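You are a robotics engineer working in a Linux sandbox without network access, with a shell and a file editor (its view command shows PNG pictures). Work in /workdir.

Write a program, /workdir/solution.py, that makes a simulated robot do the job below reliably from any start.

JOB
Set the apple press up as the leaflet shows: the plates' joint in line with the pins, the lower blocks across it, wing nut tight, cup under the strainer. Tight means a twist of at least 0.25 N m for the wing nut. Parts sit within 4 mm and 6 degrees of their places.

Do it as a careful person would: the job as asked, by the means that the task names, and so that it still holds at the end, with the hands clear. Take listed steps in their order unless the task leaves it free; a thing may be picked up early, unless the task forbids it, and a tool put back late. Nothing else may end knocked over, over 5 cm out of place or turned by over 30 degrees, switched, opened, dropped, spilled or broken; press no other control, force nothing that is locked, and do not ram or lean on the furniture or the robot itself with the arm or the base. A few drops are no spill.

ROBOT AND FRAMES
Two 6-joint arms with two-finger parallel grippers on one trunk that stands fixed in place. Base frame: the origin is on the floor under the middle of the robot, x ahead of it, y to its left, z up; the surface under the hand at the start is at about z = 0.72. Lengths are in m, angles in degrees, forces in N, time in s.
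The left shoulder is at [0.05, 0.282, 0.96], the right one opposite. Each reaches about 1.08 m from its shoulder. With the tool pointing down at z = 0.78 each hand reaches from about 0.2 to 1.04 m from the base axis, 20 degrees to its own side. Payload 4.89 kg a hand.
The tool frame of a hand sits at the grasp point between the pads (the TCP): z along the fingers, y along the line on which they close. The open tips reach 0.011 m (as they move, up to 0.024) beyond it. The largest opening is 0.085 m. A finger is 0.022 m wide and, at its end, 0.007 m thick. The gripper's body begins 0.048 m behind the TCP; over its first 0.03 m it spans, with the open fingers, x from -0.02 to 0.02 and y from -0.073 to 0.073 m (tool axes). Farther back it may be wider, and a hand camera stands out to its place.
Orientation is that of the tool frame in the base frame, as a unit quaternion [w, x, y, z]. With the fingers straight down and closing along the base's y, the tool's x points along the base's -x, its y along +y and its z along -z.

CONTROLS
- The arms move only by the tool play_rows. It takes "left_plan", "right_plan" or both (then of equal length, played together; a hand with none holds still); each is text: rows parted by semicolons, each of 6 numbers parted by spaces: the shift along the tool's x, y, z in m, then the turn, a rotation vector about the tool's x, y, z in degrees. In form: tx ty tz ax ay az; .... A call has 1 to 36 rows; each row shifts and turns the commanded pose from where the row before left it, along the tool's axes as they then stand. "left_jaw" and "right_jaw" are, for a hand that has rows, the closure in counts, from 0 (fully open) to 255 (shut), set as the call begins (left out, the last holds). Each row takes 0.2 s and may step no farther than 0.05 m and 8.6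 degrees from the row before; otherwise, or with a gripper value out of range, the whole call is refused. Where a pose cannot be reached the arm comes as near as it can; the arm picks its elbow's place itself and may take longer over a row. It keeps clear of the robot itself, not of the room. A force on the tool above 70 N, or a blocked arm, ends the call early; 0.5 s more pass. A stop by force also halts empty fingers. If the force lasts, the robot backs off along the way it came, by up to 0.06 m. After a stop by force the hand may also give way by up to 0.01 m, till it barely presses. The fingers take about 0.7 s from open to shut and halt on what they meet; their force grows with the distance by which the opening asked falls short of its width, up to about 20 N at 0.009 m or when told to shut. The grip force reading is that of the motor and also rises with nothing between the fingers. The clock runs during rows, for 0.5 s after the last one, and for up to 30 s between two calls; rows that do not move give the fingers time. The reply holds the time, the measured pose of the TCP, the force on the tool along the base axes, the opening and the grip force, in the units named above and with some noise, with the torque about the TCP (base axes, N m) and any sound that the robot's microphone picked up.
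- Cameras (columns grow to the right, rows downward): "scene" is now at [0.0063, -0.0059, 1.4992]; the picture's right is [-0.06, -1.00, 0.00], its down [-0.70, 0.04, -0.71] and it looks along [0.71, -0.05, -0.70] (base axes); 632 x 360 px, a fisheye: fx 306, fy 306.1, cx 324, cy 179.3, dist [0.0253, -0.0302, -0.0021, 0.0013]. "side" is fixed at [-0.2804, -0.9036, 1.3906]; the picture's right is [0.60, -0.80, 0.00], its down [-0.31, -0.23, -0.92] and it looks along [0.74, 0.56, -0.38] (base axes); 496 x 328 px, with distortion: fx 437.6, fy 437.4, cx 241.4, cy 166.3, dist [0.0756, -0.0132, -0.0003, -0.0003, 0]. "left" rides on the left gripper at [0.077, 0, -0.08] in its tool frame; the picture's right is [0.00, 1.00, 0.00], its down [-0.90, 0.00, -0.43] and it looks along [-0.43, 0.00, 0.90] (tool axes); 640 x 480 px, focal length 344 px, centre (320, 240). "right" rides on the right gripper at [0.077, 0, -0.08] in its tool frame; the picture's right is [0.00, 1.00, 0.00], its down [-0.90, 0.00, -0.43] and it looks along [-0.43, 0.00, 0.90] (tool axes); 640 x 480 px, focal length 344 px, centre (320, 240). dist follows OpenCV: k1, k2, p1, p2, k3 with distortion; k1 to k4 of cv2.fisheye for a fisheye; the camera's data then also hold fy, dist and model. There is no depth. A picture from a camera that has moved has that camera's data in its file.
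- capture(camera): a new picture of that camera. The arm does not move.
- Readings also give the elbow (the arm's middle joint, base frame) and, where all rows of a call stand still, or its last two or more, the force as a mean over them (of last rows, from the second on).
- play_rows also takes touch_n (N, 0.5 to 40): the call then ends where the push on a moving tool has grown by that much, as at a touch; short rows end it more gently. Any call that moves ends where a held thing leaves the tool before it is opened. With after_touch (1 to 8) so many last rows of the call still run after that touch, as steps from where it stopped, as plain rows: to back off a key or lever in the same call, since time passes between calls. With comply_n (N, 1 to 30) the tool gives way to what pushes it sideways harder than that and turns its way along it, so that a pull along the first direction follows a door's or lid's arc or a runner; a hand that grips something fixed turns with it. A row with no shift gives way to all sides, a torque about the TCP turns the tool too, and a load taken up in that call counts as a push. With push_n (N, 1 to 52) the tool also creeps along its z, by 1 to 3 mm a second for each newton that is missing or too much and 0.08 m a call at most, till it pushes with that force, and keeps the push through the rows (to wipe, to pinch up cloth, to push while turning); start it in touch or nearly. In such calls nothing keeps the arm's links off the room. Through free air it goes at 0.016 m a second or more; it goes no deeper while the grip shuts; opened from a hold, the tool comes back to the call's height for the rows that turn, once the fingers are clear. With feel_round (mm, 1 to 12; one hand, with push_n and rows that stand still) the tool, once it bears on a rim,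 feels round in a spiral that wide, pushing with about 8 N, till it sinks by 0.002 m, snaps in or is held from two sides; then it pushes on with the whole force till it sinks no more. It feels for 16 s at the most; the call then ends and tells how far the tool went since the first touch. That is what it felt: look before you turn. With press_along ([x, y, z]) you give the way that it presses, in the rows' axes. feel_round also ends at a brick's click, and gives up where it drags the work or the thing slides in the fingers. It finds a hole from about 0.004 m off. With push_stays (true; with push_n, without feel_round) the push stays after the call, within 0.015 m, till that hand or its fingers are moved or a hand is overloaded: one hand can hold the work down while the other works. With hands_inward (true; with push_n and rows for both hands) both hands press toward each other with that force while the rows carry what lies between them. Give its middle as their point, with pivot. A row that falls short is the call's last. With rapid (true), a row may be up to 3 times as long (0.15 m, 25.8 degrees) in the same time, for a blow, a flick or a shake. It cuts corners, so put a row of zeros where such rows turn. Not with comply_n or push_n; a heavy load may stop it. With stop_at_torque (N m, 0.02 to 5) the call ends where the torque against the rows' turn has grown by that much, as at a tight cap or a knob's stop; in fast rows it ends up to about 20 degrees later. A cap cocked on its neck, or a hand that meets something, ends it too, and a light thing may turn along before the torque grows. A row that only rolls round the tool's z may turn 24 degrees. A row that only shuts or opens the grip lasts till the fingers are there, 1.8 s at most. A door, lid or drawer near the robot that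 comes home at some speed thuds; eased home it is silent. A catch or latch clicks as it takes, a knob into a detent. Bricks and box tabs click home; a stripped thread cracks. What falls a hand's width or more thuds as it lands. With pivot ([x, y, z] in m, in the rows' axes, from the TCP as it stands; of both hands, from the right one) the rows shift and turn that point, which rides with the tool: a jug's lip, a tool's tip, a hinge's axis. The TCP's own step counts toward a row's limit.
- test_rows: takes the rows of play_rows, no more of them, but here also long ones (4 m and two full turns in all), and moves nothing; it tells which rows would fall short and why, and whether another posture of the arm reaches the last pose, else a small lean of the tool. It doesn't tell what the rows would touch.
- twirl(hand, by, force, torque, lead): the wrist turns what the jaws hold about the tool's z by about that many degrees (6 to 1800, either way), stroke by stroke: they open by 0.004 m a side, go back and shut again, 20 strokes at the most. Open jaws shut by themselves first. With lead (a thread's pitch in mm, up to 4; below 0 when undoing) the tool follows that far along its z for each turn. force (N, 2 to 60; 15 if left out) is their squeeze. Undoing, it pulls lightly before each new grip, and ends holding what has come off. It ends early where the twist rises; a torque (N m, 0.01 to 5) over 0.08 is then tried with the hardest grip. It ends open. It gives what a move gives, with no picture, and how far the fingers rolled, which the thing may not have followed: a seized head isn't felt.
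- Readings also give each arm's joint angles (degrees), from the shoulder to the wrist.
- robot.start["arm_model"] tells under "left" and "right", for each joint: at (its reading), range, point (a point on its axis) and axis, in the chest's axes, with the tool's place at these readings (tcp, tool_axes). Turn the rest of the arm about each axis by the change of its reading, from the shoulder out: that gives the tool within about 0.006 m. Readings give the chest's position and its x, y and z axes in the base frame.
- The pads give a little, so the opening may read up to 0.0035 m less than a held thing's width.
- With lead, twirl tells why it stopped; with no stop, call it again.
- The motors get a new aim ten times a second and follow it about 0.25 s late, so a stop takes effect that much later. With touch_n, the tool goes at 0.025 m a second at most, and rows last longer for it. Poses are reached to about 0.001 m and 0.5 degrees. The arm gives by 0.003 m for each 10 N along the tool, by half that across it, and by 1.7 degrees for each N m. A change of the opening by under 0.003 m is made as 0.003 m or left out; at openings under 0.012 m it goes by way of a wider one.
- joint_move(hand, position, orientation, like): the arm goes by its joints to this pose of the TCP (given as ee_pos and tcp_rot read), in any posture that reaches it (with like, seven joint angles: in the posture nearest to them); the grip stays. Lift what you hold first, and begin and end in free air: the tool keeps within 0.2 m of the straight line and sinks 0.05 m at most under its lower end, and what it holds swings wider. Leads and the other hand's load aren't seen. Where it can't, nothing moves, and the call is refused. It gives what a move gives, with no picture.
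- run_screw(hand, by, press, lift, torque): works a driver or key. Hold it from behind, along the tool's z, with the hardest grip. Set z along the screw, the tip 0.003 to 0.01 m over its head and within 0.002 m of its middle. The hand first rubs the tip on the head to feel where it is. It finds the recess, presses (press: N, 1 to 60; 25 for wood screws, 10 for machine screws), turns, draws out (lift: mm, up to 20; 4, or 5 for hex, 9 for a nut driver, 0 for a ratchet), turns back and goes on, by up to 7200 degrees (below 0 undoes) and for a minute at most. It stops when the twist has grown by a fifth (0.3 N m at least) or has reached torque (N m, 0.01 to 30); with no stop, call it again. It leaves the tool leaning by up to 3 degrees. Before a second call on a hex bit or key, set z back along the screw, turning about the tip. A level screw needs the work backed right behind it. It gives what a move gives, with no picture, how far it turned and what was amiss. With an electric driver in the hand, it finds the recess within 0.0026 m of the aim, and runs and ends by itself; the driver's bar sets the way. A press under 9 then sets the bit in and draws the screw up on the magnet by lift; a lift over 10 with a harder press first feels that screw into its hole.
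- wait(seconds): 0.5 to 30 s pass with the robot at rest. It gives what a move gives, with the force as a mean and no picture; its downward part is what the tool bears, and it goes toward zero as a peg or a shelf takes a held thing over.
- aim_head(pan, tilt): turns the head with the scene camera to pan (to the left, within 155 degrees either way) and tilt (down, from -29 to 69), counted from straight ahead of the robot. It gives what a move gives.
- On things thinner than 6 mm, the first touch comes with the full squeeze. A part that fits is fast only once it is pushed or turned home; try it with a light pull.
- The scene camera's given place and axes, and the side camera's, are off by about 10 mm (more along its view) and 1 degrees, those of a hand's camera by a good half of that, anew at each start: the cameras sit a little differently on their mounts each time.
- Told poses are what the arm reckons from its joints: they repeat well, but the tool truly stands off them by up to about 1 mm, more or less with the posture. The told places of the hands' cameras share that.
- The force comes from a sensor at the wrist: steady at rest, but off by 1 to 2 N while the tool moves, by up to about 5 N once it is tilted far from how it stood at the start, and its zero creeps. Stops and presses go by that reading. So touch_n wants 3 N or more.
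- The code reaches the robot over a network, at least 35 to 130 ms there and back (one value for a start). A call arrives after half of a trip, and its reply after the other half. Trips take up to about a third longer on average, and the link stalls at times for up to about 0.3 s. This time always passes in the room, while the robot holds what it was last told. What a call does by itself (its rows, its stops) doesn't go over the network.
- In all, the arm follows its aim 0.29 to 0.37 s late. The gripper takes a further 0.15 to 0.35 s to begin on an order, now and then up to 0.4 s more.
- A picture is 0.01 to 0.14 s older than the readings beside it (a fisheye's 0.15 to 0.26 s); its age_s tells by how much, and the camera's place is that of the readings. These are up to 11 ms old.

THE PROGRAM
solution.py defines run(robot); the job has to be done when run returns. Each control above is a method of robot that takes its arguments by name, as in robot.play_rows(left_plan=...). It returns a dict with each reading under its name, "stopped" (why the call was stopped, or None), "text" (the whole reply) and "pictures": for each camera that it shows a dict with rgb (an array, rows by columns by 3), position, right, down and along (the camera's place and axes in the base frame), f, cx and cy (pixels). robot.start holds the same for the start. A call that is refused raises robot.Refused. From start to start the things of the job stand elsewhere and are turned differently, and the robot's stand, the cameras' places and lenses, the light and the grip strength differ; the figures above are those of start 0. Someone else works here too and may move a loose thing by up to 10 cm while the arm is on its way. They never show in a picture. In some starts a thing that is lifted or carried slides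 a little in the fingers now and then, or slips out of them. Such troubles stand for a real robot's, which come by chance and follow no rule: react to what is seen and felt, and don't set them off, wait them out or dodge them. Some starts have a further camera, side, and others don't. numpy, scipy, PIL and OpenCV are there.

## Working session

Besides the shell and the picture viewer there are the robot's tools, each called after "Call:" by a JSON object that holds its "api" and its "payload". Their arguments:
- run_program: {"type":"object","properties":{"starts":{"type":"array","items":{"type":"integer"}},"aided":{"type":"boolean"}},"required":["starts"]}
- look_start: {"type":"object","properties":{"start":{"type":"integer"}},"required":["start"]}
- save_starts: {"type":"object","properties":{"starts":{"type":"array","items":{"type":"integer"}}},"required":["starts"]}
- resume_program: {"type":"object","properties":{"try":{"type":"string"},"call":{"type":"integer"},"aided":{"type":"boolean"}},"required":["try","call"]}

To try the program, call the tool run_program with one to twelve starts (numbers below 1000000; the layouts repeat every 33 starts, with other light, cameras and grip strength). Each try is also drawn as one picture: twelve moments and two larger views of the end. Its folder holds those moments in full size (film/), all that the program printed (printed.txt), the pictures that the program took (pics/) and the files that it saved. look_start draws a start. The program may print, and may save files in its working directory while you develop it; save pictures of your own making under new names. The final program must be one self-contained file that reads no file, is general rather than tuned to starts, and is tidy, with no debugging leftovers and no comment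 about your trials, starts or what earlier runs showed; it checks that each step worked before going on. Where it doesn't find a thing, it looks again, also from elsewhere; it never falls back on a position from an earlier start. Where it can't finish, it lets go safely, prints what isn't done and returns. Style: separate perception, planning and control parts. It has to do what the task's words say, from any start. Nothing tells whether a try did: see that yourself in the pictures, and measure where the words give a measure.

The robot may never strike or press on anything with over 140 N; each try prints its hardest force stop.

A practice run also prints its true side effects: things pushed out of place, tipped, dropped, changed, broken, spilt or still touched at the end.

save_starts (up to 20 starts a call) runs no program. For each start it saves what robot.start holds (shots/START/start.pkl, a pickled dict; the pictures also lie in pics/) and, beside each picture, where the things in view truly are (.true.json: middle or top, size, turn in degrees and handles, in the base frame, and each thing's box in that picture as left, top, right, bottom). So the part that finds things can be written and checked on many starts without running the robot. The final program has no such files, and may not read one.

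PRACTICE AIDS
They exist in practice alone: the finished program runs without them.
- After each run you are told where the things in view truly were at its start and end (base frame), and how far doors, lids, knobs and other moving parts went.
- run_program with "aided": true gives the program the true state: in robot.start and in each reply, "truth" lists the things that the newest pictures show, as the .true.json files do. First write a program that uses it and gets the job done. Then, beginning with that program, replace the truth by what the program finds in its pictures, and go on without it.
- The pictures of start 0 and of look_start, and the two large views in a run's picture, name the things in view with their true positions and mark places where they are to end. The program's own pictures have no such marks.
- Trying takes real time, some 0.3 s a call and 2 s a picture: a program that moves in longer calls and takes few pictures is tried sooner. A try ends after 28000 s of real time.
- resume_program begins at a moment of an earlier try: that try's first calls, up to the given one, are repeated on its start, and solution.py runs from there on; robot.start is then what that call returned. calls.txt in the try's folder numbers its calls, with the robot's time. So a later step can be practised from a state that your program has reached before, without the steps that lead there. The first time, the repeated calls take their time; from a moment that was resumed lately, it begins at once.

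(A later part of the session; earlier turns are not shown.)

Call:
{"api": "run_program", "payload": {"starts": [103,104,105,106,107,108,109,110,111,112,113,114]}}

```text
start 103: the program ran to its end; ended at 880 s after 425 calls; force stops 0; side effects: none; picture: runs/039_start103/film.png
truly, at the start (base frame, m): basket pin middle [0.723, 0.264, 0.757], turned -108.0 degrees; basket pin middle [0.769, 0.249, 0.757], turned -108.0 degrees; half plate middle [0.968, 0.404, 0.736], turned -50.0 degrees; half plate middle [0.929, 0.063, 0.736], turned -68.0 degrees; oak block middle [0.599, -0.595, 0.731], turned 59.0 degrees; oak block middle [0.865, -0.366, 0.731], turned 55.0 degrees; oak block middle [0.753, -0.261, 0.731], turned 63.0 degrees; oak block middle [0.738, -0.427, 0.731], turned -82.0 degrees; iron pressure disc middle [0.512, 0.27, 0.729], turned -71.0 degrees; brass washer middle [0.72, -0.556, 0.724], turned -122.0 degrees; little strainer middle [0.63, -0.454, 0.73], turned -94.0 degrees; green enamel cup middle [0.541, -0.134, 0.744], turned 22.0 degrees; wing nut middle [0.615, -0.271, 0.735], turned 32.0 degrees
truly, at the end (base frame, m): basket pin middle [0.737, 0.081, 0.858], turned 134.0 degrees; basket pin middle [0.737, -0.091, 0.858], turned -169.0 degrees; half plate middle [0.705, -0.007, 0.881], turned 90.0 degrees; half plate middle [0.77, -0.006, 0.881], turned -90.0 degrees; oak block middle [0.77, -0.004, 0.912], turned 91.0 degrees; oak block middle [0.739, -0.037, 0.89], turned 0.0 degrees; oak block middle [0.738, 0.028, 0.89], turned 0.0 degrees; oak block middle [0.705, -0.004, 0.912], turned 90.0 degrees; iron pressure disc middle [0.737, -0.005, 0.932], turned -148.0 degrees; brass washer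 middle [0.738, -0.005, 0.945], turned -97.0 degrees; little strainer middle [0.738, -0.148, 0.799], turned -46.0 degrees; green enamel cup middle [0.738, -0.147, 0.756], turned 67.0 degrees; wing nut middle [0.737, -0.005, 0.965], turned 35.0 degrees
[176] Trying again: the block was not in the fingers.
[425] The press is set up.

start 104: the program ran to its end; ended at 912 s after 440 calls; force stops 0; side effects: none; picture: runs/039_start104/film.png
truly, at the start (base frame, m): basket pin middle [0.813, 0.275, 0.757], turned -82.0 degrees; basket pin middle [0.86, 0.281, 0.757], turned -82.0 degrees; half plate middle [0.993, 0.19, 0.736], turned 12.0 degrees; half plate middle [0.739, 0.175, 0.736], turned -91.0 degrees; oak block middle [0.769, -0.631, 0.731], turned -85.0 degrees; oak block middle [0.664, -0.514, 0.731], turned -61.0 degrees; oak block middle [0.633, -0.186, 0.731], turned -174.0 degrees; oak block middle [0.688, -0.328, 0.731], turned -43.0 degrees; iron pressure disc middle [0.755, 0.41, 0.729], turned 123.0 degrees; brass washer middle [0.837, -0.491, 0.724], turned 168.0 degrees; little strainer middle [0.948, -0.493, 0.73], turned 164.0 degrees; green enamel cup middle [0.863, -0.396, 0.744], turned 69.0 degrees; wing nut middle [0.701, -0.11, 0.735], turned 11.0 degrees; pin holder middle [0.837, 0.278, 0.737], turned 8.0 degrees
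truly, at the end (base frame, m): basket pin middle [0.887, 0.031, 0.858], turned -157.0 degrees; basket pin middle [0.886, -0.141, 0.858], turned -81.0 degrees; half plate middle [0.856, -0.055, 0.881], turned 91.0 degrees; half plate middle [0.92, -0.054, 0.881], turned -90.0 degrees; oak block middle [0.92, -0.055, 0.912], turned 90.0 degrees; oak block middle [0.853, -0.054, 0.912], turned 90.0 degrees; oak block middle [0.888, -0.088, 0.89], turned 180.0 degrees; oak block middle [0.888, -0.022, 0.89], turned 0.0 degrees; iron pressure disc middle [0.887, -0.055, 0.932], turned 77.0 degrees; brass washer middle [0.887, -0.055, 0.945], turned -162.0 degrees; little strainer middle [0.887, -0.197, 0.799], turned -135.0 degrees; green enamel cup middle [0.888, -0.198, 0.756], turned 113.0 degrees; wing nut middle [0.887, -0.055, 0.965], turned 39.0 degrees
[440] The press is set up.

start 105: the program ran to its end; ended at 852 s after 422 calls; force stops 0; side effects: none; picture: runs/039_start105/film.png
truly, at the start (base frame, m): basket pin middle [0.786, 0.477, 0.757], turned -72.0 degrees; basket pin middle [0.832, 0.492, 0.757], turned -72.0 degrees; half plate middle [0.966, 0.271, 0.736], turned 22.0 degrees; half plate middle [0.533, 0.261, 0.736], turned -156.0 degrees; oak block middle [0.745, -0.248, 0.731], turned 72.0 degrees; oak block middle [0.619, -0.443, 0.731], turned -97.0 degrees; oak block middle [0.643, -0.257, 0.731], turned 127.0 degrees; oak block middle [0.514, -0.027, 0.731], turned 167.0 degrees; iron pressure disc middle [0.755, 0.647, 0.729], turned 0.0 degrees; brass washer middle [0.896, 0.098, 0.724], turned 144.0 degrees; little strainer middle [0.858, -0.308, 0.73], turned 148.0 degrees; green enamel cup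 middle [0.498, -0.199, 0.744], turned 139.0 degrees; wing nut middle [0.845, -0.202, 0.735], turned 75.0 degrees
truly, at the end (base frame, m): basket pin middle [0.737, 0.231, 0.858], turned 171.0 degrees; basket pin middle [0.737, 0.059, 0.858], turned -154.0 degrees; half plate middle [0.704, 0.145, 0.881], turned 91.0 degrees; half plate middle [0.769, 0.145, 0.881], turned -90.0 degrees; oak block middle [0.77, 0.147, 0.912], turned 90.0 degrees; oak block middle [0.705, 0.146, 0.912], turned 90.0 degrees; oak block middle [0.737, 0.112, 0.89], turned 180.0 degrees; oak block middle [0.738, 0.178, 0.89], turned -180.0 degrees; iron pressure disc middle [0.737, 0.146, 0.932], turned -67.0 degrees; brass washer middle [0.737, 0.145, 0.945], turned 99.0 degrees; little strainer middle [0.737, 0.002, 0.799], turned -166.0 degrees; green enamel cup middle [0.738, 0.003, 0.756], turned -133.0 degrees; wing nut middle [0.737, 0.145, 0.965], turned 30.0 degrees
[422] The press is set up.

start 106: the program ran to its end; ended at 1481 s after 634 calls; force stops 0; side effects: none; picture: runs/039_start106/film.png
truly, at the start (base frame, m): basket pin middle [0.777, 0.281, 0.757], turned -73.0 degrees; basket pin middle [0.822, 0.295, 0.757], turned -73.0 degrees; half plate middle [0.988, -0.01, 0.736], turned 133.0 degrees; half plate middle [0.813, 0.163, 0.736], turned -109.0 degrees; oak block middle [0.687, -0.5, 0.731], turned -118.0 degrees; oak block middle [0.626, -0.624, 0.731], turned -161.0 degrees; oak block middle [0.546, -0.18, 0.731], turned 149.0 degrees; oak block middle [0.982, -0.459, 0.731], turned -20.0 degrees; iron pressure disc middle [0.597, 0.155, 0.729], turned -176.0 degrees; brass washer middle [0.851, -0.299, 0.724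], turned 92.0 degrees; little strainer middle [0.769, -0.575, 0.73], turned 30.0 degrees; green enamel cup middle [0.704, -0.336, 0.744], turned 132.0 degrees; wing nut middle [0.597, -0.455, 0.735], turned 90.0 degrees
truly, at the end (base frame, m): basket pin middle [0.787, 0.031, 0.858], turned 168.0 degrees; basket pin middle [0.787, -0.141, 0.858], turned -74.0 degrees; half plate middle [0.819, -0.055, 0.881], turned -90.0 degrees; half plate middle [0.754, -0.055, 0.881], turned 90.0 degrees; oak block middle [0.82, -0.054, 0.912], turned -90.0 degrees; oak block middle [0.754, -0.055, 0.912], turned -90.0 degrees; oak block middle [0.787, -0.022, 0.89], turned 180.0 degrees; oak block middle [0.789, -0.087, 0.89], turned 0.0 degrees; iron pressure disc middle [0.788, -0.056, 0.932], turned 143.0 degrees; brass washer middle [0.788, -0.055, 0.945], turned 173.0 degrees; little strainer middle [0.787, -0.198, 0.799], turned 90.0 degrees; green enamel cup middle [0.788, -0.198, 0.756], turned 178.0 degrees; wing nut middle [0.787, -0.055, 0.965], turned 23.0 degrees
[237] Trying again: the part has slipped out of the fingers.
[347] Trying again: the part has slipped out of the fingers.
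[423] Trying again: the part has slipped out of the fingers.
[435] Dragging nut [ 240. -149.   27.] [  43. -162.  -42.]
[634] The press is set up.

start 107: the program ran to its end; ended at 899 s after 433 calls; force stops 0; side effects: none; picture: runs/039_start107/film.png
truly, at the start (base frame, m): basket pin middle [0.665, 0.168, 0.757], turned -64.0 degrees; basket pin middle [0.708, 0.19, 0.757], turned -64.0 degrees; half plate middle [0.551, -0.092, 0.736], turned 26.0 degrees; half plate middle [0.824, 0.365, 0.736], turned 10.0 degrees; oak block middle [0.781, -0.516, 0.731], turned -179.0 degrees; oak block middle [0.678, -0.575, 0.731], turned 101.0 degrees; oak block middle [0.537, -0.328, 0.731], turned -102.0 degrees; oak block middle [0.885, -0.666, 0.731], turned 98.0 degrees; iron pressure disc middle [1.028, 0.104, 0.729], turned 94.0 degrees; brass washer middle [0.737, -0.329, 0.724], turned 62.0 degrees; little strainer middle [0.891, -0.421, 0.73], turned 71.0 degrees; green enamel cup middle [0.785, -0.406, 0.744], turned 108.0 degrees; wing nut middle [0.596, -0.21, 0.735], turned 179.0 degrees; pin holder middle [0.687, 0.179, 0.737], turned 26.0 degrees
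truly, at the end (base frame, m): basket pin middle [0.787, -0.019, 0.858], turned -117.0 degrees; basket pin middle [0.787, -0.191, 0.858], turned 12.0 degrees; half plate middle [0.755, -0.105, 0.881], turned 90.0 degrees; half plate middle [0.82, -0.104, 0.881], turned -90.0 degrees; oak block middle [0.788, -0.071, 0.89], turned -180.0 degrees; oak block middle [0.789, -0.137, 0.89], turned -180.0 degrees; oak block middle [0.82, -0.104, 0.912], turned -89.0 degrees; oak block middle [0.756, -0.104, 0.912], turned -90.0 degrees; iron pressure disc middle [0.788, -0.104, 0.932], turned 98.0 degrees; brass washer middle [0.787, -0.104, 0.945], turned 175.0 degrees; little strainer middle [0.788, -0.248, 0.799], turned 116.0 degrees; green enamel cup middle [0.788, -0.247, 0.756], turned 138.0 degrees; wing nut middle [0.787, -0.105, 0.965], turned -159.0 degrees
[433] The press is set up.

start 108: the program ran to its end; ended at 867 s after 421 calls; force stops 0; side effects: none; picture: runs/039_start108/film.png
truly, at the start (base frame, m): basket pin middle [0.784, 0.327, 0.757], turned -124.0 degrees; basket pin middle [0.824, 0.301, 0.757], turned -124.0 degrees; half plate middle [1.054, 0.255, 0.736], turned -36.0 degrees; half plate middle [0.66, 0.466, 0.736], turned -58.0 degrees; oak block middle [0.821, -0.479, 0.731], turned -134.0 degrees; oak block middle [0.554, -0.44, 0.731], turned -92.0 degrees; oak block middle [0.583, -0.157, 0.731], turned -72.0 degrees; oak block middle [0.734, -0.223, 0.731], turned 119.0 degrees; iron pressure disc middle [0.835, 0.591, 0.729], turned 5.0 degrees; brass washer middle [0.973, -0.259, 0.724], turned 50.0 degrees; little strainer middle [0.798, -0.398, 0.73], turned -80.0 degrees; green enamel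 cup middle [0.986, -0.174, 0.744], turned 86.0 degrees; wing nut middle [0.587, 0.054, 0.735], turned 8.0 degrees
truly, at the end (base frame, m): basket pin middle [0.787, 0.009, 0.858], turned 171.0 degrees; basket pin middle [0.787, 0.181, 0.858], turned 114.0 degrees; half plate middle [0.755, 0.096, 0.881], turned 90.0 degrees; half plate middle [0.821, 0.096, 0.881], turned -90.0 degrees; oak block middle [0.82, 0.095, 0.912], turned -90.0 degrees; oak block middle [0.754, 0.095, 0.912], turned 90.0 degrees; oak block middle [0.788, 0.062, 0.89], turned 0.0 degrees; oak block middle [0.787, 0.129, 0.89], turned -180.0 degrees; iron pressure disc middle [0.788, 0.096, 0.932], turned -56.0 degrees; brass washer middle [0.787, 0.095, 0.945], turned 53.0 degrees; little strainer middle [0.788, -0.048, 0.799], turned 25.0 degrees; green enamel cup middle [0.787, -0.048, 0.756], turned 115.0 degrees; wing nut middle [0.787, 0.095, 0.965], turned -13.0 degrees
[421] The press is set up.

start 109: the program ran to its end; ended at 894 s after 433 calls; force stops 0; side effects: none; picture: runs/039_start109/film.png
truly, at the start (base frame, m): basket pin middle [0.658, 0.365, 0.757], turned -111.0 degrees; basket pin middle [0.702, 0.347, 0.757], turned -111.0 degrees; half plate middle [0.742, 0.21, 0.736], turned -45.0 degrees; half plate middle [0.767, 0.471, 0.736], turned 1.0 degrees; oak block middle [0.798, -0.276, 0.731], turned 68.0 degrees; oak block middle [0.57, -0.435, 0.731], turned 6.0 degrees; oak block middle [0.783, -0.482, 0.731], turned -145.0 degrees; oak block middle [0.857, -0.394, 0.731], turned -15.0 degrees; iron pressure disc middle [1.021, 0.101, 0.729], turned -160.0 degrees; brass washer middle [0.781, -0.574, 0.724], turned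 130.0 degrees; little strainer middle [0.876, -0.307, 0.73], turned 172.0 degrees; green enamel cup middle [0.632, -0.087, 0.744], turned -44.0 degrees; wing nut middle [0.684, -0.282, 0.735], turned 105.0 degrees
truly, at the end (base frame, m): basket pin middle [0.787, -0.091, 0.858], turned -128.0 degrees; basket pin middle [0.787, 0.081, 0.858], turned 173.0 degrees; half plate middle [0.82, -0.005, 0.881], turned -90.0 degrees; half plate middle [0.756, -0.005, 0.881], turned 90.0 degrees; oak block middle [0.82, -0.005, 0.912], turned 91.0 degrees; oak block middle [0.754, -0.004, 0.912], turned 91.0 degrees; oak block middle [0.787, 0.028, 0.89], turned 180.0 degrees; oak block middle [0.787, -0.037, 0.89], turned 1.0 degrees; iron pressure disc middle [0.787, -0.005, 0.932], turned -145.0 degrees; brass washer middle [0.788, -0.005, 0.945], turned -171.0 degrees; little strainer middle [0.787, -0.148, 0.799], turned -143.0 degrees; green enamel cup middle [0.787, -0.147, 0.756], turned -15.0 degrees; wing nut middle [0.787, -0.005, 0.965], turned -148.0 degrees
[130] Trying again: the plate was not in the fingers.
[433] The press is set up.

start 110: the program ran to its end; ended at 1414 s after 623 calls; force stops 0; side effects: none; picture: runs/039_start110/film.png
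truly, at the start (base frame, m): basket pin middle [0.732, 0.165, 0.757], turned -69.0 degrees; basket pin middle [0.777, 0.182, 0.757], turned -69.0 degrees; half plate middle [0.57, -0.135, 0.736], turned 62.0 degrees; half plate middle [1.053, 0.044, 0.736], turned -136.0 degrees; oak block middle [0.755, -0.627, 0.731], turned -173.0 degrees; oak block middle [0.58, -0.61, 0.731], turned -36.0 degrees; oak block middle [0.847, -0.56, 0.731], turned 3.0 degrees; oak block middle [0.613, -0.338, 0.731], turned 177.0 degrees; iron pressure disc middle [0.887, 0.313, 0.729], turned -151.0 degrees; brass washer middle [0.913, -0.359, 0.724], turned -145.0 degrees; little strainer middle [0.893, -0.486, 0.73], turned -5.0 degrees; green enamel cup middle [0.762, -0.376, 0.744], turned -19.0 degrees; wing nut middle [0.631, -0.391, 0.735], turned 1.0 degrees
truly, at the end (base frame, m): basket pin middle [0.787, -0.02, 0.858], turned -85.0 degrees; basket pin middle [0.787, -0.191, 0.858], turned -8.0 degrees; half plate middle [0.756, -0.104, 0.881], turned 90.0 degrees; half plate middle [0.819, -0.106, 0.881], turned -90.0 degrees; oak block middle [0.755, -0.105, 0.912], turned -90.0 degrees; oak block middle [0.821, -0.105, 0.912], turned 91.0 degrees; oak block middle [0.787, -0.072, 0.89], turned 0.0 degrees; oak block middle [0.788, -0.138, 0.89], turned -180.0 degrees; iron pressure disc middle [0.787, -0.105, 0.932], turned 179.0 degrees; brass washer middle [0.788, -0.105, 0.945], turned -97.0 degrees; little strainer middle [0.787, -0.248, 0.799], turned 42.0 degrees; green enamel cup middle [0.788, -0.248, 0.756], turned 12.0 degrees; wing nut middle [0.787, -0.105, 0.965], turned 22.0 degrees
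[73] Trying again: the part has slipped out of the fingers.
[98] Trying again: the part has slipped out of the fingers.
[155] Trying again: the part has slipped out of the fingers.
[218] Trying again: the plate was not in the fingers.
[415] Trying again: the part has slipped out of the fingers.
[427] Astray the front upper block [418, 421, 424, 427]
[611] Adjusting the cup [ 3.1  1.2 -0.3] [-0.  0. -0.]
[623] The press is set up.

start 111: the program ran to its end; ended at 908 s after 426 calls; force stops 0; side effects: none; picture: runs/039_start111/film.png
truly, at the start (base frame, m): basket pin middle [0.714, 0.36, 0.757], turned -114.0 degrees; basket pin middle [0.758, 0.341, 0.757], turned -114.0 degrees; half plate middle [1.07, 0.226, 0.736], turned -52.0 degrees; half plate middle [0.62, 0.107, 0.736], turned -113.0 degrees; oak block middle [0.735, -0.426, 0.731], turned -67.0 degrees; oak block middle [0.703, -0.314, 0.731], turned 15.0 degrees; oak block middle [0.709, -0.522, 0.731], turned -2.0 degrees; oak block middle [0.865, -0.5, 0.731], turned 98.0 degrees; iron pressure disc middle [0.989, 0.4, 0.729], turned 22.0 degrees; brass washer middle [0.686, -0.226, 0.724], turned 1.0 degrees; little strainer middle [0.821, -0.289, 0.73], turned -164.0 degrees; green enamel cup middle [0.944, -0.318, 0.744], turned 48.0 degrees; wing nut middle [0.941, -0.436, 0.735], turned -172.0 degrees
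truly, at the end (base frame, m): basket pin middle [0.837, -0.091, 0.858], turned -127.0 degrees; basket pin middle [0.837, 0.081, 0.858], turned 156.0 degrees; half plate middle [0.869, -0.005, 0.881], turned -90.0 degrees; half plate middle [0.805, -0.005, 0.881], turned 90.0 degrees; oak block middle [0.804, -0.005, 0.912], turned 90.0 degrees; oak block middle [0.837, 0.029, 0.89], turned 0.0 degrees; oak block middle [0.836, -0.037, 0.89], turned 0.0 degrees; oak block middle [0.87, -0.005, 0.912], turned -90.0 degrees; iron pressure disc middle [0.836, -0.006, 0.932], turned -8.0 degrees; brass washer middle [0.837, -0.005, 0.945], turned 36.0 degrees; little strainer middle [0.837, -0.148, 0.799], turned -119.0 degrees; green enamel cup middle [0.836, -0.148, 0.756], turned 92.0 degrees; wing nut middle [0.837, -0.005, 0.965], turned -141.0 degrees
[414] Adjusting the cup [ 2.9  0.3 -0.1] [ 0.1  0.1 -0. ]
[426] The press is set up.

start 112: the program ran to its end; ended at 884 s after 431 calls; force stops 0; side effects: none; picture: runs/039_start112/film.png
truly, at the start (base frame, m): basket pin middle [0.622, 0.385, 0.757], turned -112.0 degrees; basket pin middle [0.666, 0.368, 0.757], turned -112.0 degrees; half plate middle [0.986, 0.252, 0.736], turned -24.0 degrees; half plate middle [0.797, 0.41, 0.736], turned -7.0 degrees; oak block middle [0.785, -0.404, 0.731], turned 78.0 degrees; oak block middle [0.85, -0.535, 0.731], turned -14.0 degrees; oak block middle [0.636, 0.004, 0.731], turned 50.0 degrees; oak block middle [0.963, -0.386, 0.731], turned -124.0 degrees; iron pressure disc middle [0.834, 0.221, 0.729], turned -111.0 degrees; brass washer middle [0.75, -0.264, 0.724], turned -177.0 degrees; little strainer middle [0.67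, -0.473, 0.73], turned 33.0 degrees; green enamel cup middle [0.878, -0.26, 0.744], turned 58.0 degrees; wing nut middle [0.653, 0.125, 0.735], turned 177.0 degrees
truly, at the end (base frame, m): basket pin middle [0.836, -0.041, 0.858], turned -125.0 degrees; basket pin middle [0.837, 0.131, 0.858], turned 141.0 degrees; half plate middle [0.87, 0.046, 0.881], turned -90.0 degrees; half plate middle [0.806, 0.046, 0.881], turned 91.0 degrees; oak block middle [0.87, 0.046, 0.912], turned 90.0 degrees; oak block middle [0.838, 0.013, 0.89], turned 0.0 degrees; oak block middle [0.838, 0.078, 0.89], turned 0.0 degrees; oak block middle [0.804, 0.046, 0.912], turned -89.0 degrees; iron pressure disc middle [0.838, 0.045, 0.932], turned -96.0 degrees; brass washer middle [0.838, 0.045, 0.945], turned -157.0 degrees; little strainer middle [0.837, -0.098, 0.799], turned 137.0 degrees; green enamel cup middle [0.837, -0.097, 0.756], turned 87.0 degrees; wing nut middle [0.837, 0.045, 0.965], turned 172.0 degrees
[431] The press is set up.

start 113: the program ran to its end; ended at 985 s after 466 calls; force stops 0; side effects: none; picture: runs/039_start113/film.png
truly, at the start (base frame, m): basket pin middle [0.629, 0.269, 0.757], turned -112.0 degrees; basket pin middle [0.674, 0.25, 0.757], turned -112.0 degrees; half plate middle [0.956, 0.008, 0.736], turned 97.0 degrees; half plate middle [0.627, 0.125, 0.736], turned 125.0 degrees; oak block middle [0.819, -0.412, 0.731], turned -164.0 degrees; oak block middle [0.69, -0.63, 0.731], turned 26.0 degrees; oak block middle [0.514, -0.41, 0.731], turned 53.0 degrees; oak block middle [0.891, -0.585, 0.731], turned -47.0 degrees; iron pressure disc middle [0.835, 0.243, 0.729], turned -150.0 degrees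; brass washer middle [0.601, -0.366, 0.724], turned -53.0 degrees; little strainer middle [0.603, -0.503, 0.73], turned -126.0 degrees; green enamel cup middle [0.543, -0.223, 0.744], turned -40.0 degrees; wing nut middle [0.601, -0.044, 0.735], turned -69.0 degrees
truly, at the end (base frame, m): basket pin middle [0.737, -0.191, 0.858], turned -35.0 degrees; basket pin middle [0.737, -0.019, 0.858], turned -170.0 degrees; half plate middle [0.771, -0.105, 0.881], turned -90.0 degrees; half plate middle [0.706, -0.104, 0.881], turned 90.0 degrees; oak block middle [0.737, -0.137, 0.89], turned 179.0 degrees; oak block middle [0.705, -0.105, 0.912], turned 90.0 degrees; oak block middle [0.77, -0.104, 0.912], turned 90.0 degrees; oak block middle [0.738, -0.071, 0.89], turned 0.0 degrees; iron pressure disc middle [0.738, -0.105, 0.932], turned 180.0 degrees; brass washer middle [0.738, -0.105, 0.945], turned -23.0 degrees; little strainer middle [0.738, -0.248, 0.799], turned -6.0 degrees; green enamel cup middle [0.738, -0.247, 0.756], turned 50.0 degrees; wing nut middle [0.737, -0.105, 0.965], turned -33.0 degrees
[466] The press is set up.

start 114: the program ran to its end; ended at 973 s after 462 calls; force stops 0; side effects: none; picture: runs/039_start114/film.png
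truly, at the start (base frame, m): basket pin middle [0.497, 0.184, 0.757], turned -97.0 degrees; basket pin middle [0.545, 0.178, 0.757], turned -97.0 degrees; half plate middle [0.673, 0.082, 0.736], turned -1.0 degrees; half plate middle [0.768, 0.174, 0.736], turned 179.0 degrees; oak block middle [0.575, -0.545, 0.731], turned 80.0 degrees; oak block middle [0.701, -0.712, 0.731], turned -48.0 degrees; oak block middle [0.649, -0.377, 0.731], turned -32.0 degrees; oak block middle [0.481, -0.507, 0.731], turned 121.0 degrees; iron pressure disc middle [0.757, 0.355, 0.729], turned -94.0 degrees; brass washer middle [0.441, -0.592, 0.724], turned 72.0 degrees; little strainer middle [0.507, -0.323, 0.73], turned 29.0 degrees; green enamel cup middle [0.499, -0.147, 0.744], turned -77.0 degrees; wing nut middle [0.654, -0.504, 0.735], turned -41.0 degrees; pin holder middle [0.521, 0.181, 0.737], turned -7.0 degrees
truly, at the end (base frame, m): basket pin middle [0.687, -0.019, 0.858], turned 160.0 degrees; basket pin middle [0.687, -0.191, 0.858], turned -138.0 degrees; half plate middle [0.655, -0.105, 0.881], turned 90.0 degrees; half plate middle [0.719, -0.104, 0.881], turned -90.0 degrees; oak block middle [0.719, -0.103, 0.912], turned 90.0 degrees; oak block middle [0.687, -0.138, 0.89], turned 0.0 degrees; oak block middle [0.687, -0.072, 0.89], turned 0.0 degrees; oak block middle [0.654, -0.103, 0.912], turned -90.0 degrees; iron pressure disc middle [0.687, -0.105, 0.932], turned -139.0 degrees; brass washer middle [0.687, -0.105, 0.945], turned 146.0 degrees; little strainer middle [0.686, -0.248, 0.799], turned 75.0 degrees; green enamel cup middle [0.686, -0.247, 0.756], turned -2.0 degrees; wing nut middle [0.687, -0.105, 0.965], turned 21.0 degrees
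[462] The press is set up.
```

View /workdir/runs/039_start110/film.png

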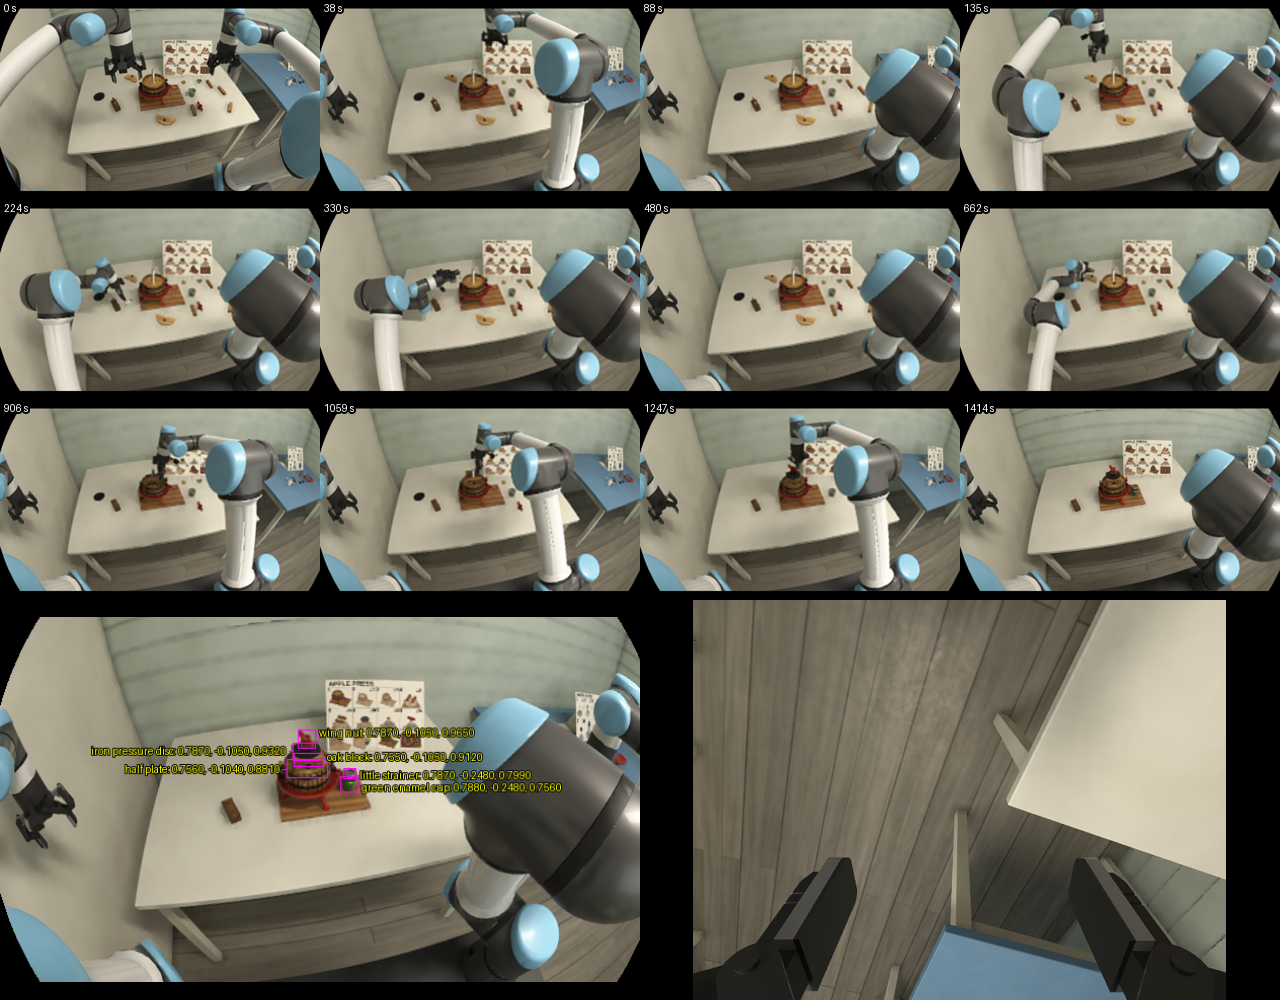

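```bash
cd /workdir; grep -h wrench runs/03[89]_*/debug.txt | tr '\n' ';' | cut -c1-1500; echo; sed -n '/^\[4[0-9][0-9]\]/p;/^\[5[0-9][0-9]\]/p' runs/039_start106/debug.txt | cut -c1-170
```

```text
[362] wrench 2168 (np.float64(2192.519169764697), True) of 2250;[410] wrench 2169 (np.float64(2194.3628690976116), True) of 2250;[476] wrench 2156 (np.float64(2190.664194372543), True) of 2250;[366] wrench 2173 (np.float64(2197.685322502355), True) of 2250;[441] wrench 2154 (np.float64(2178.9116625751262), True) of 2250;[416] wrench 2175 (np.float64(2184.887401116149), True) of 2250;[358] wrench 2141 (np.float64(2176.1919646476995), True) of 2250;[418] wrench 2157 (np.float64(2186.990514686382), True) of 2250;[483] wrench 2153 (np.float64(2177.8049648977203), True) of 2250;[423] wrench 1130 (np.float64(1250.1961817252109), False) of 2250;[434] wrench 2154 (np.float64(2183.624887011966), True) of 2250;[394] wrench 2179 (np.float64(2193.9824628795423), True) of 2250;[404] wrench 1491 (np.float64(1610.996779790969), False) of 2250;[414] wrench 2165 (np.float64(2195.3890250281165), True) of 2250;[371] wrench 2168 (np.float64(2188.0238622137167), True) of 2250;[388] wrench 2153 (np.float64(2172.847203169099), True) of 2250;[368] wrench 2175 (np.float64(2195.144493223599), True) of 2250;[570] wrench 402 (np.float64(521.5121580663471), False) of 2250;[584] wrench 2156 (np.float64(2186.472097312234), True) of 2250;[381] wrench 2167 (np.float64(2192.0351173155223), True) of 2250;[364] wrench 2151 (np.float64(2186.348894432836), True) of 2250;[383] wrench 2170 (np.float64(2185.2867625721206), True) of 2250;[555] wrench 2170 (np.float64(2190.470498233865), True) of 2250;[360] wrench 215

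[406]    lower the washer True [-0.  -0.4 -0.5]
[410]    sits 0.76 [-0.  -0.6  0.3] [0. 0. 0.] miss 0.1
[410] plan right the wing nut 0.6 lean 0  [ 401. -190.   -0.] [ 0. -0.  0.]
[420] let go 0.0 [149. -33. 173.] [-131.  124.    0.]
[423] Trying again: the part has slipped out of the fingers.
[432]    anchor [0.4 0.  1.1] [ 0.1 -0.1  0. ]
[435]    anchor [ 0.1 -0.6 -0.2] [ 0.1 -0.   0.1]
[435]    examine [ 240. -149.   26.] [  43. -162.  -40.] [432, 435] [ 240. -149.   27.] [  43. -162.  -42.]
[435] search nut True [426, 429, 432, 435] [ 240. -149.   27.] [  43. -162.  -42.]
[435] Dragging nut [ 240. -149.   27.] [  43. -162.  -42.]
[452]    anchor [ 0.2 -0.3  0.9] [ 0.1 -0.1  0. ]
[455]    anchor [ 0.3 -0.5 -0. ] [ 0.1 -0.   0.1]
[455]    examine [ 232. -146.   30.] [-48. 173.   2.] [452, 455] [ 233. -146.   28.] [173.  49.  -0.]
[455] search nut True [446, 449, 452, 455] [ 233. -146.   28.] [173.  49.  -0.]
[455] plan right the nut on a free spot 5.54 lean 152 cramped [ 233. -146.   28.] [173.  49.  -0.]
[467]    held 1 False 0.78 [ 0.1  1.5 -0.6] [ 0.3 -0.1  0.2]
[474]    lower the nut on a free spot True [ 0.9 -0.7 -0.4]
[478]    sits 0.37 [-4.2 -0.1 -1.6] [-0.  -0.1  0. ] miss 1.14
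[478] let go 0.0853 [  79. -200.   44.] [  46. -110.   28.]
[490]    anchor [ 0.2 -0.3 -0.9] [0.1 0.  0.1]
[493]    anchor [ 0.4 -0.3  0.2] [ 0.   0.1 -0. ]
[493]    examine [  47. -226.   15.] [ 77. -48. -22.] [490, 493] [  48. -227.   14.] [ 78. -47. -24.]
[493] search nut True [484, 487, 490, 493] [  48. -227.   14.] [ 78. -47. -24.]
[493] plan right the nut on a free spot 3.85 lean 35 cramped [  48. -227.   14.] [-59. -98. 110.]
[505]    held 1 False 0.7 [-0.1 -0.1  0.7] [ 0.3 -0.2  0.2]
[512]    lower the nut on a free spot True [ 0.4  0.1 -0. ]
[516]    sits 0.9 [ 0.1  0.6 -0.3] [-0.   0.  -0.1] miss 0.17
[516] plan right the wing nut 0.45 lean 0  [ -50. -240.   -0.] [-0.  0. 45.]
[528]    held 1 False 0.64 [-0.1 -0.1 -0. ] [-0.1  0.4  1.3]
[538]    lower the wing nut True [ 0.1 -1.1  0.7]
[540]    sits 0.2 [0. 0. 0.] [  0.   0. -70.] miss 0.0
[570] wrench 402 (np.float64(521.5121580663471), False) of 2250
[584] wrench 2156 (np.float64(2186.472097312234), True) of 2250
[586] plan right the strainer 1.36 lean 0  [521. -18.  -1.] [-0. -0. 90.]
[598]    held 1 False 0.76 [ 0.8 -0.  -0.5] [ 0.  -0.3  0. ]
```

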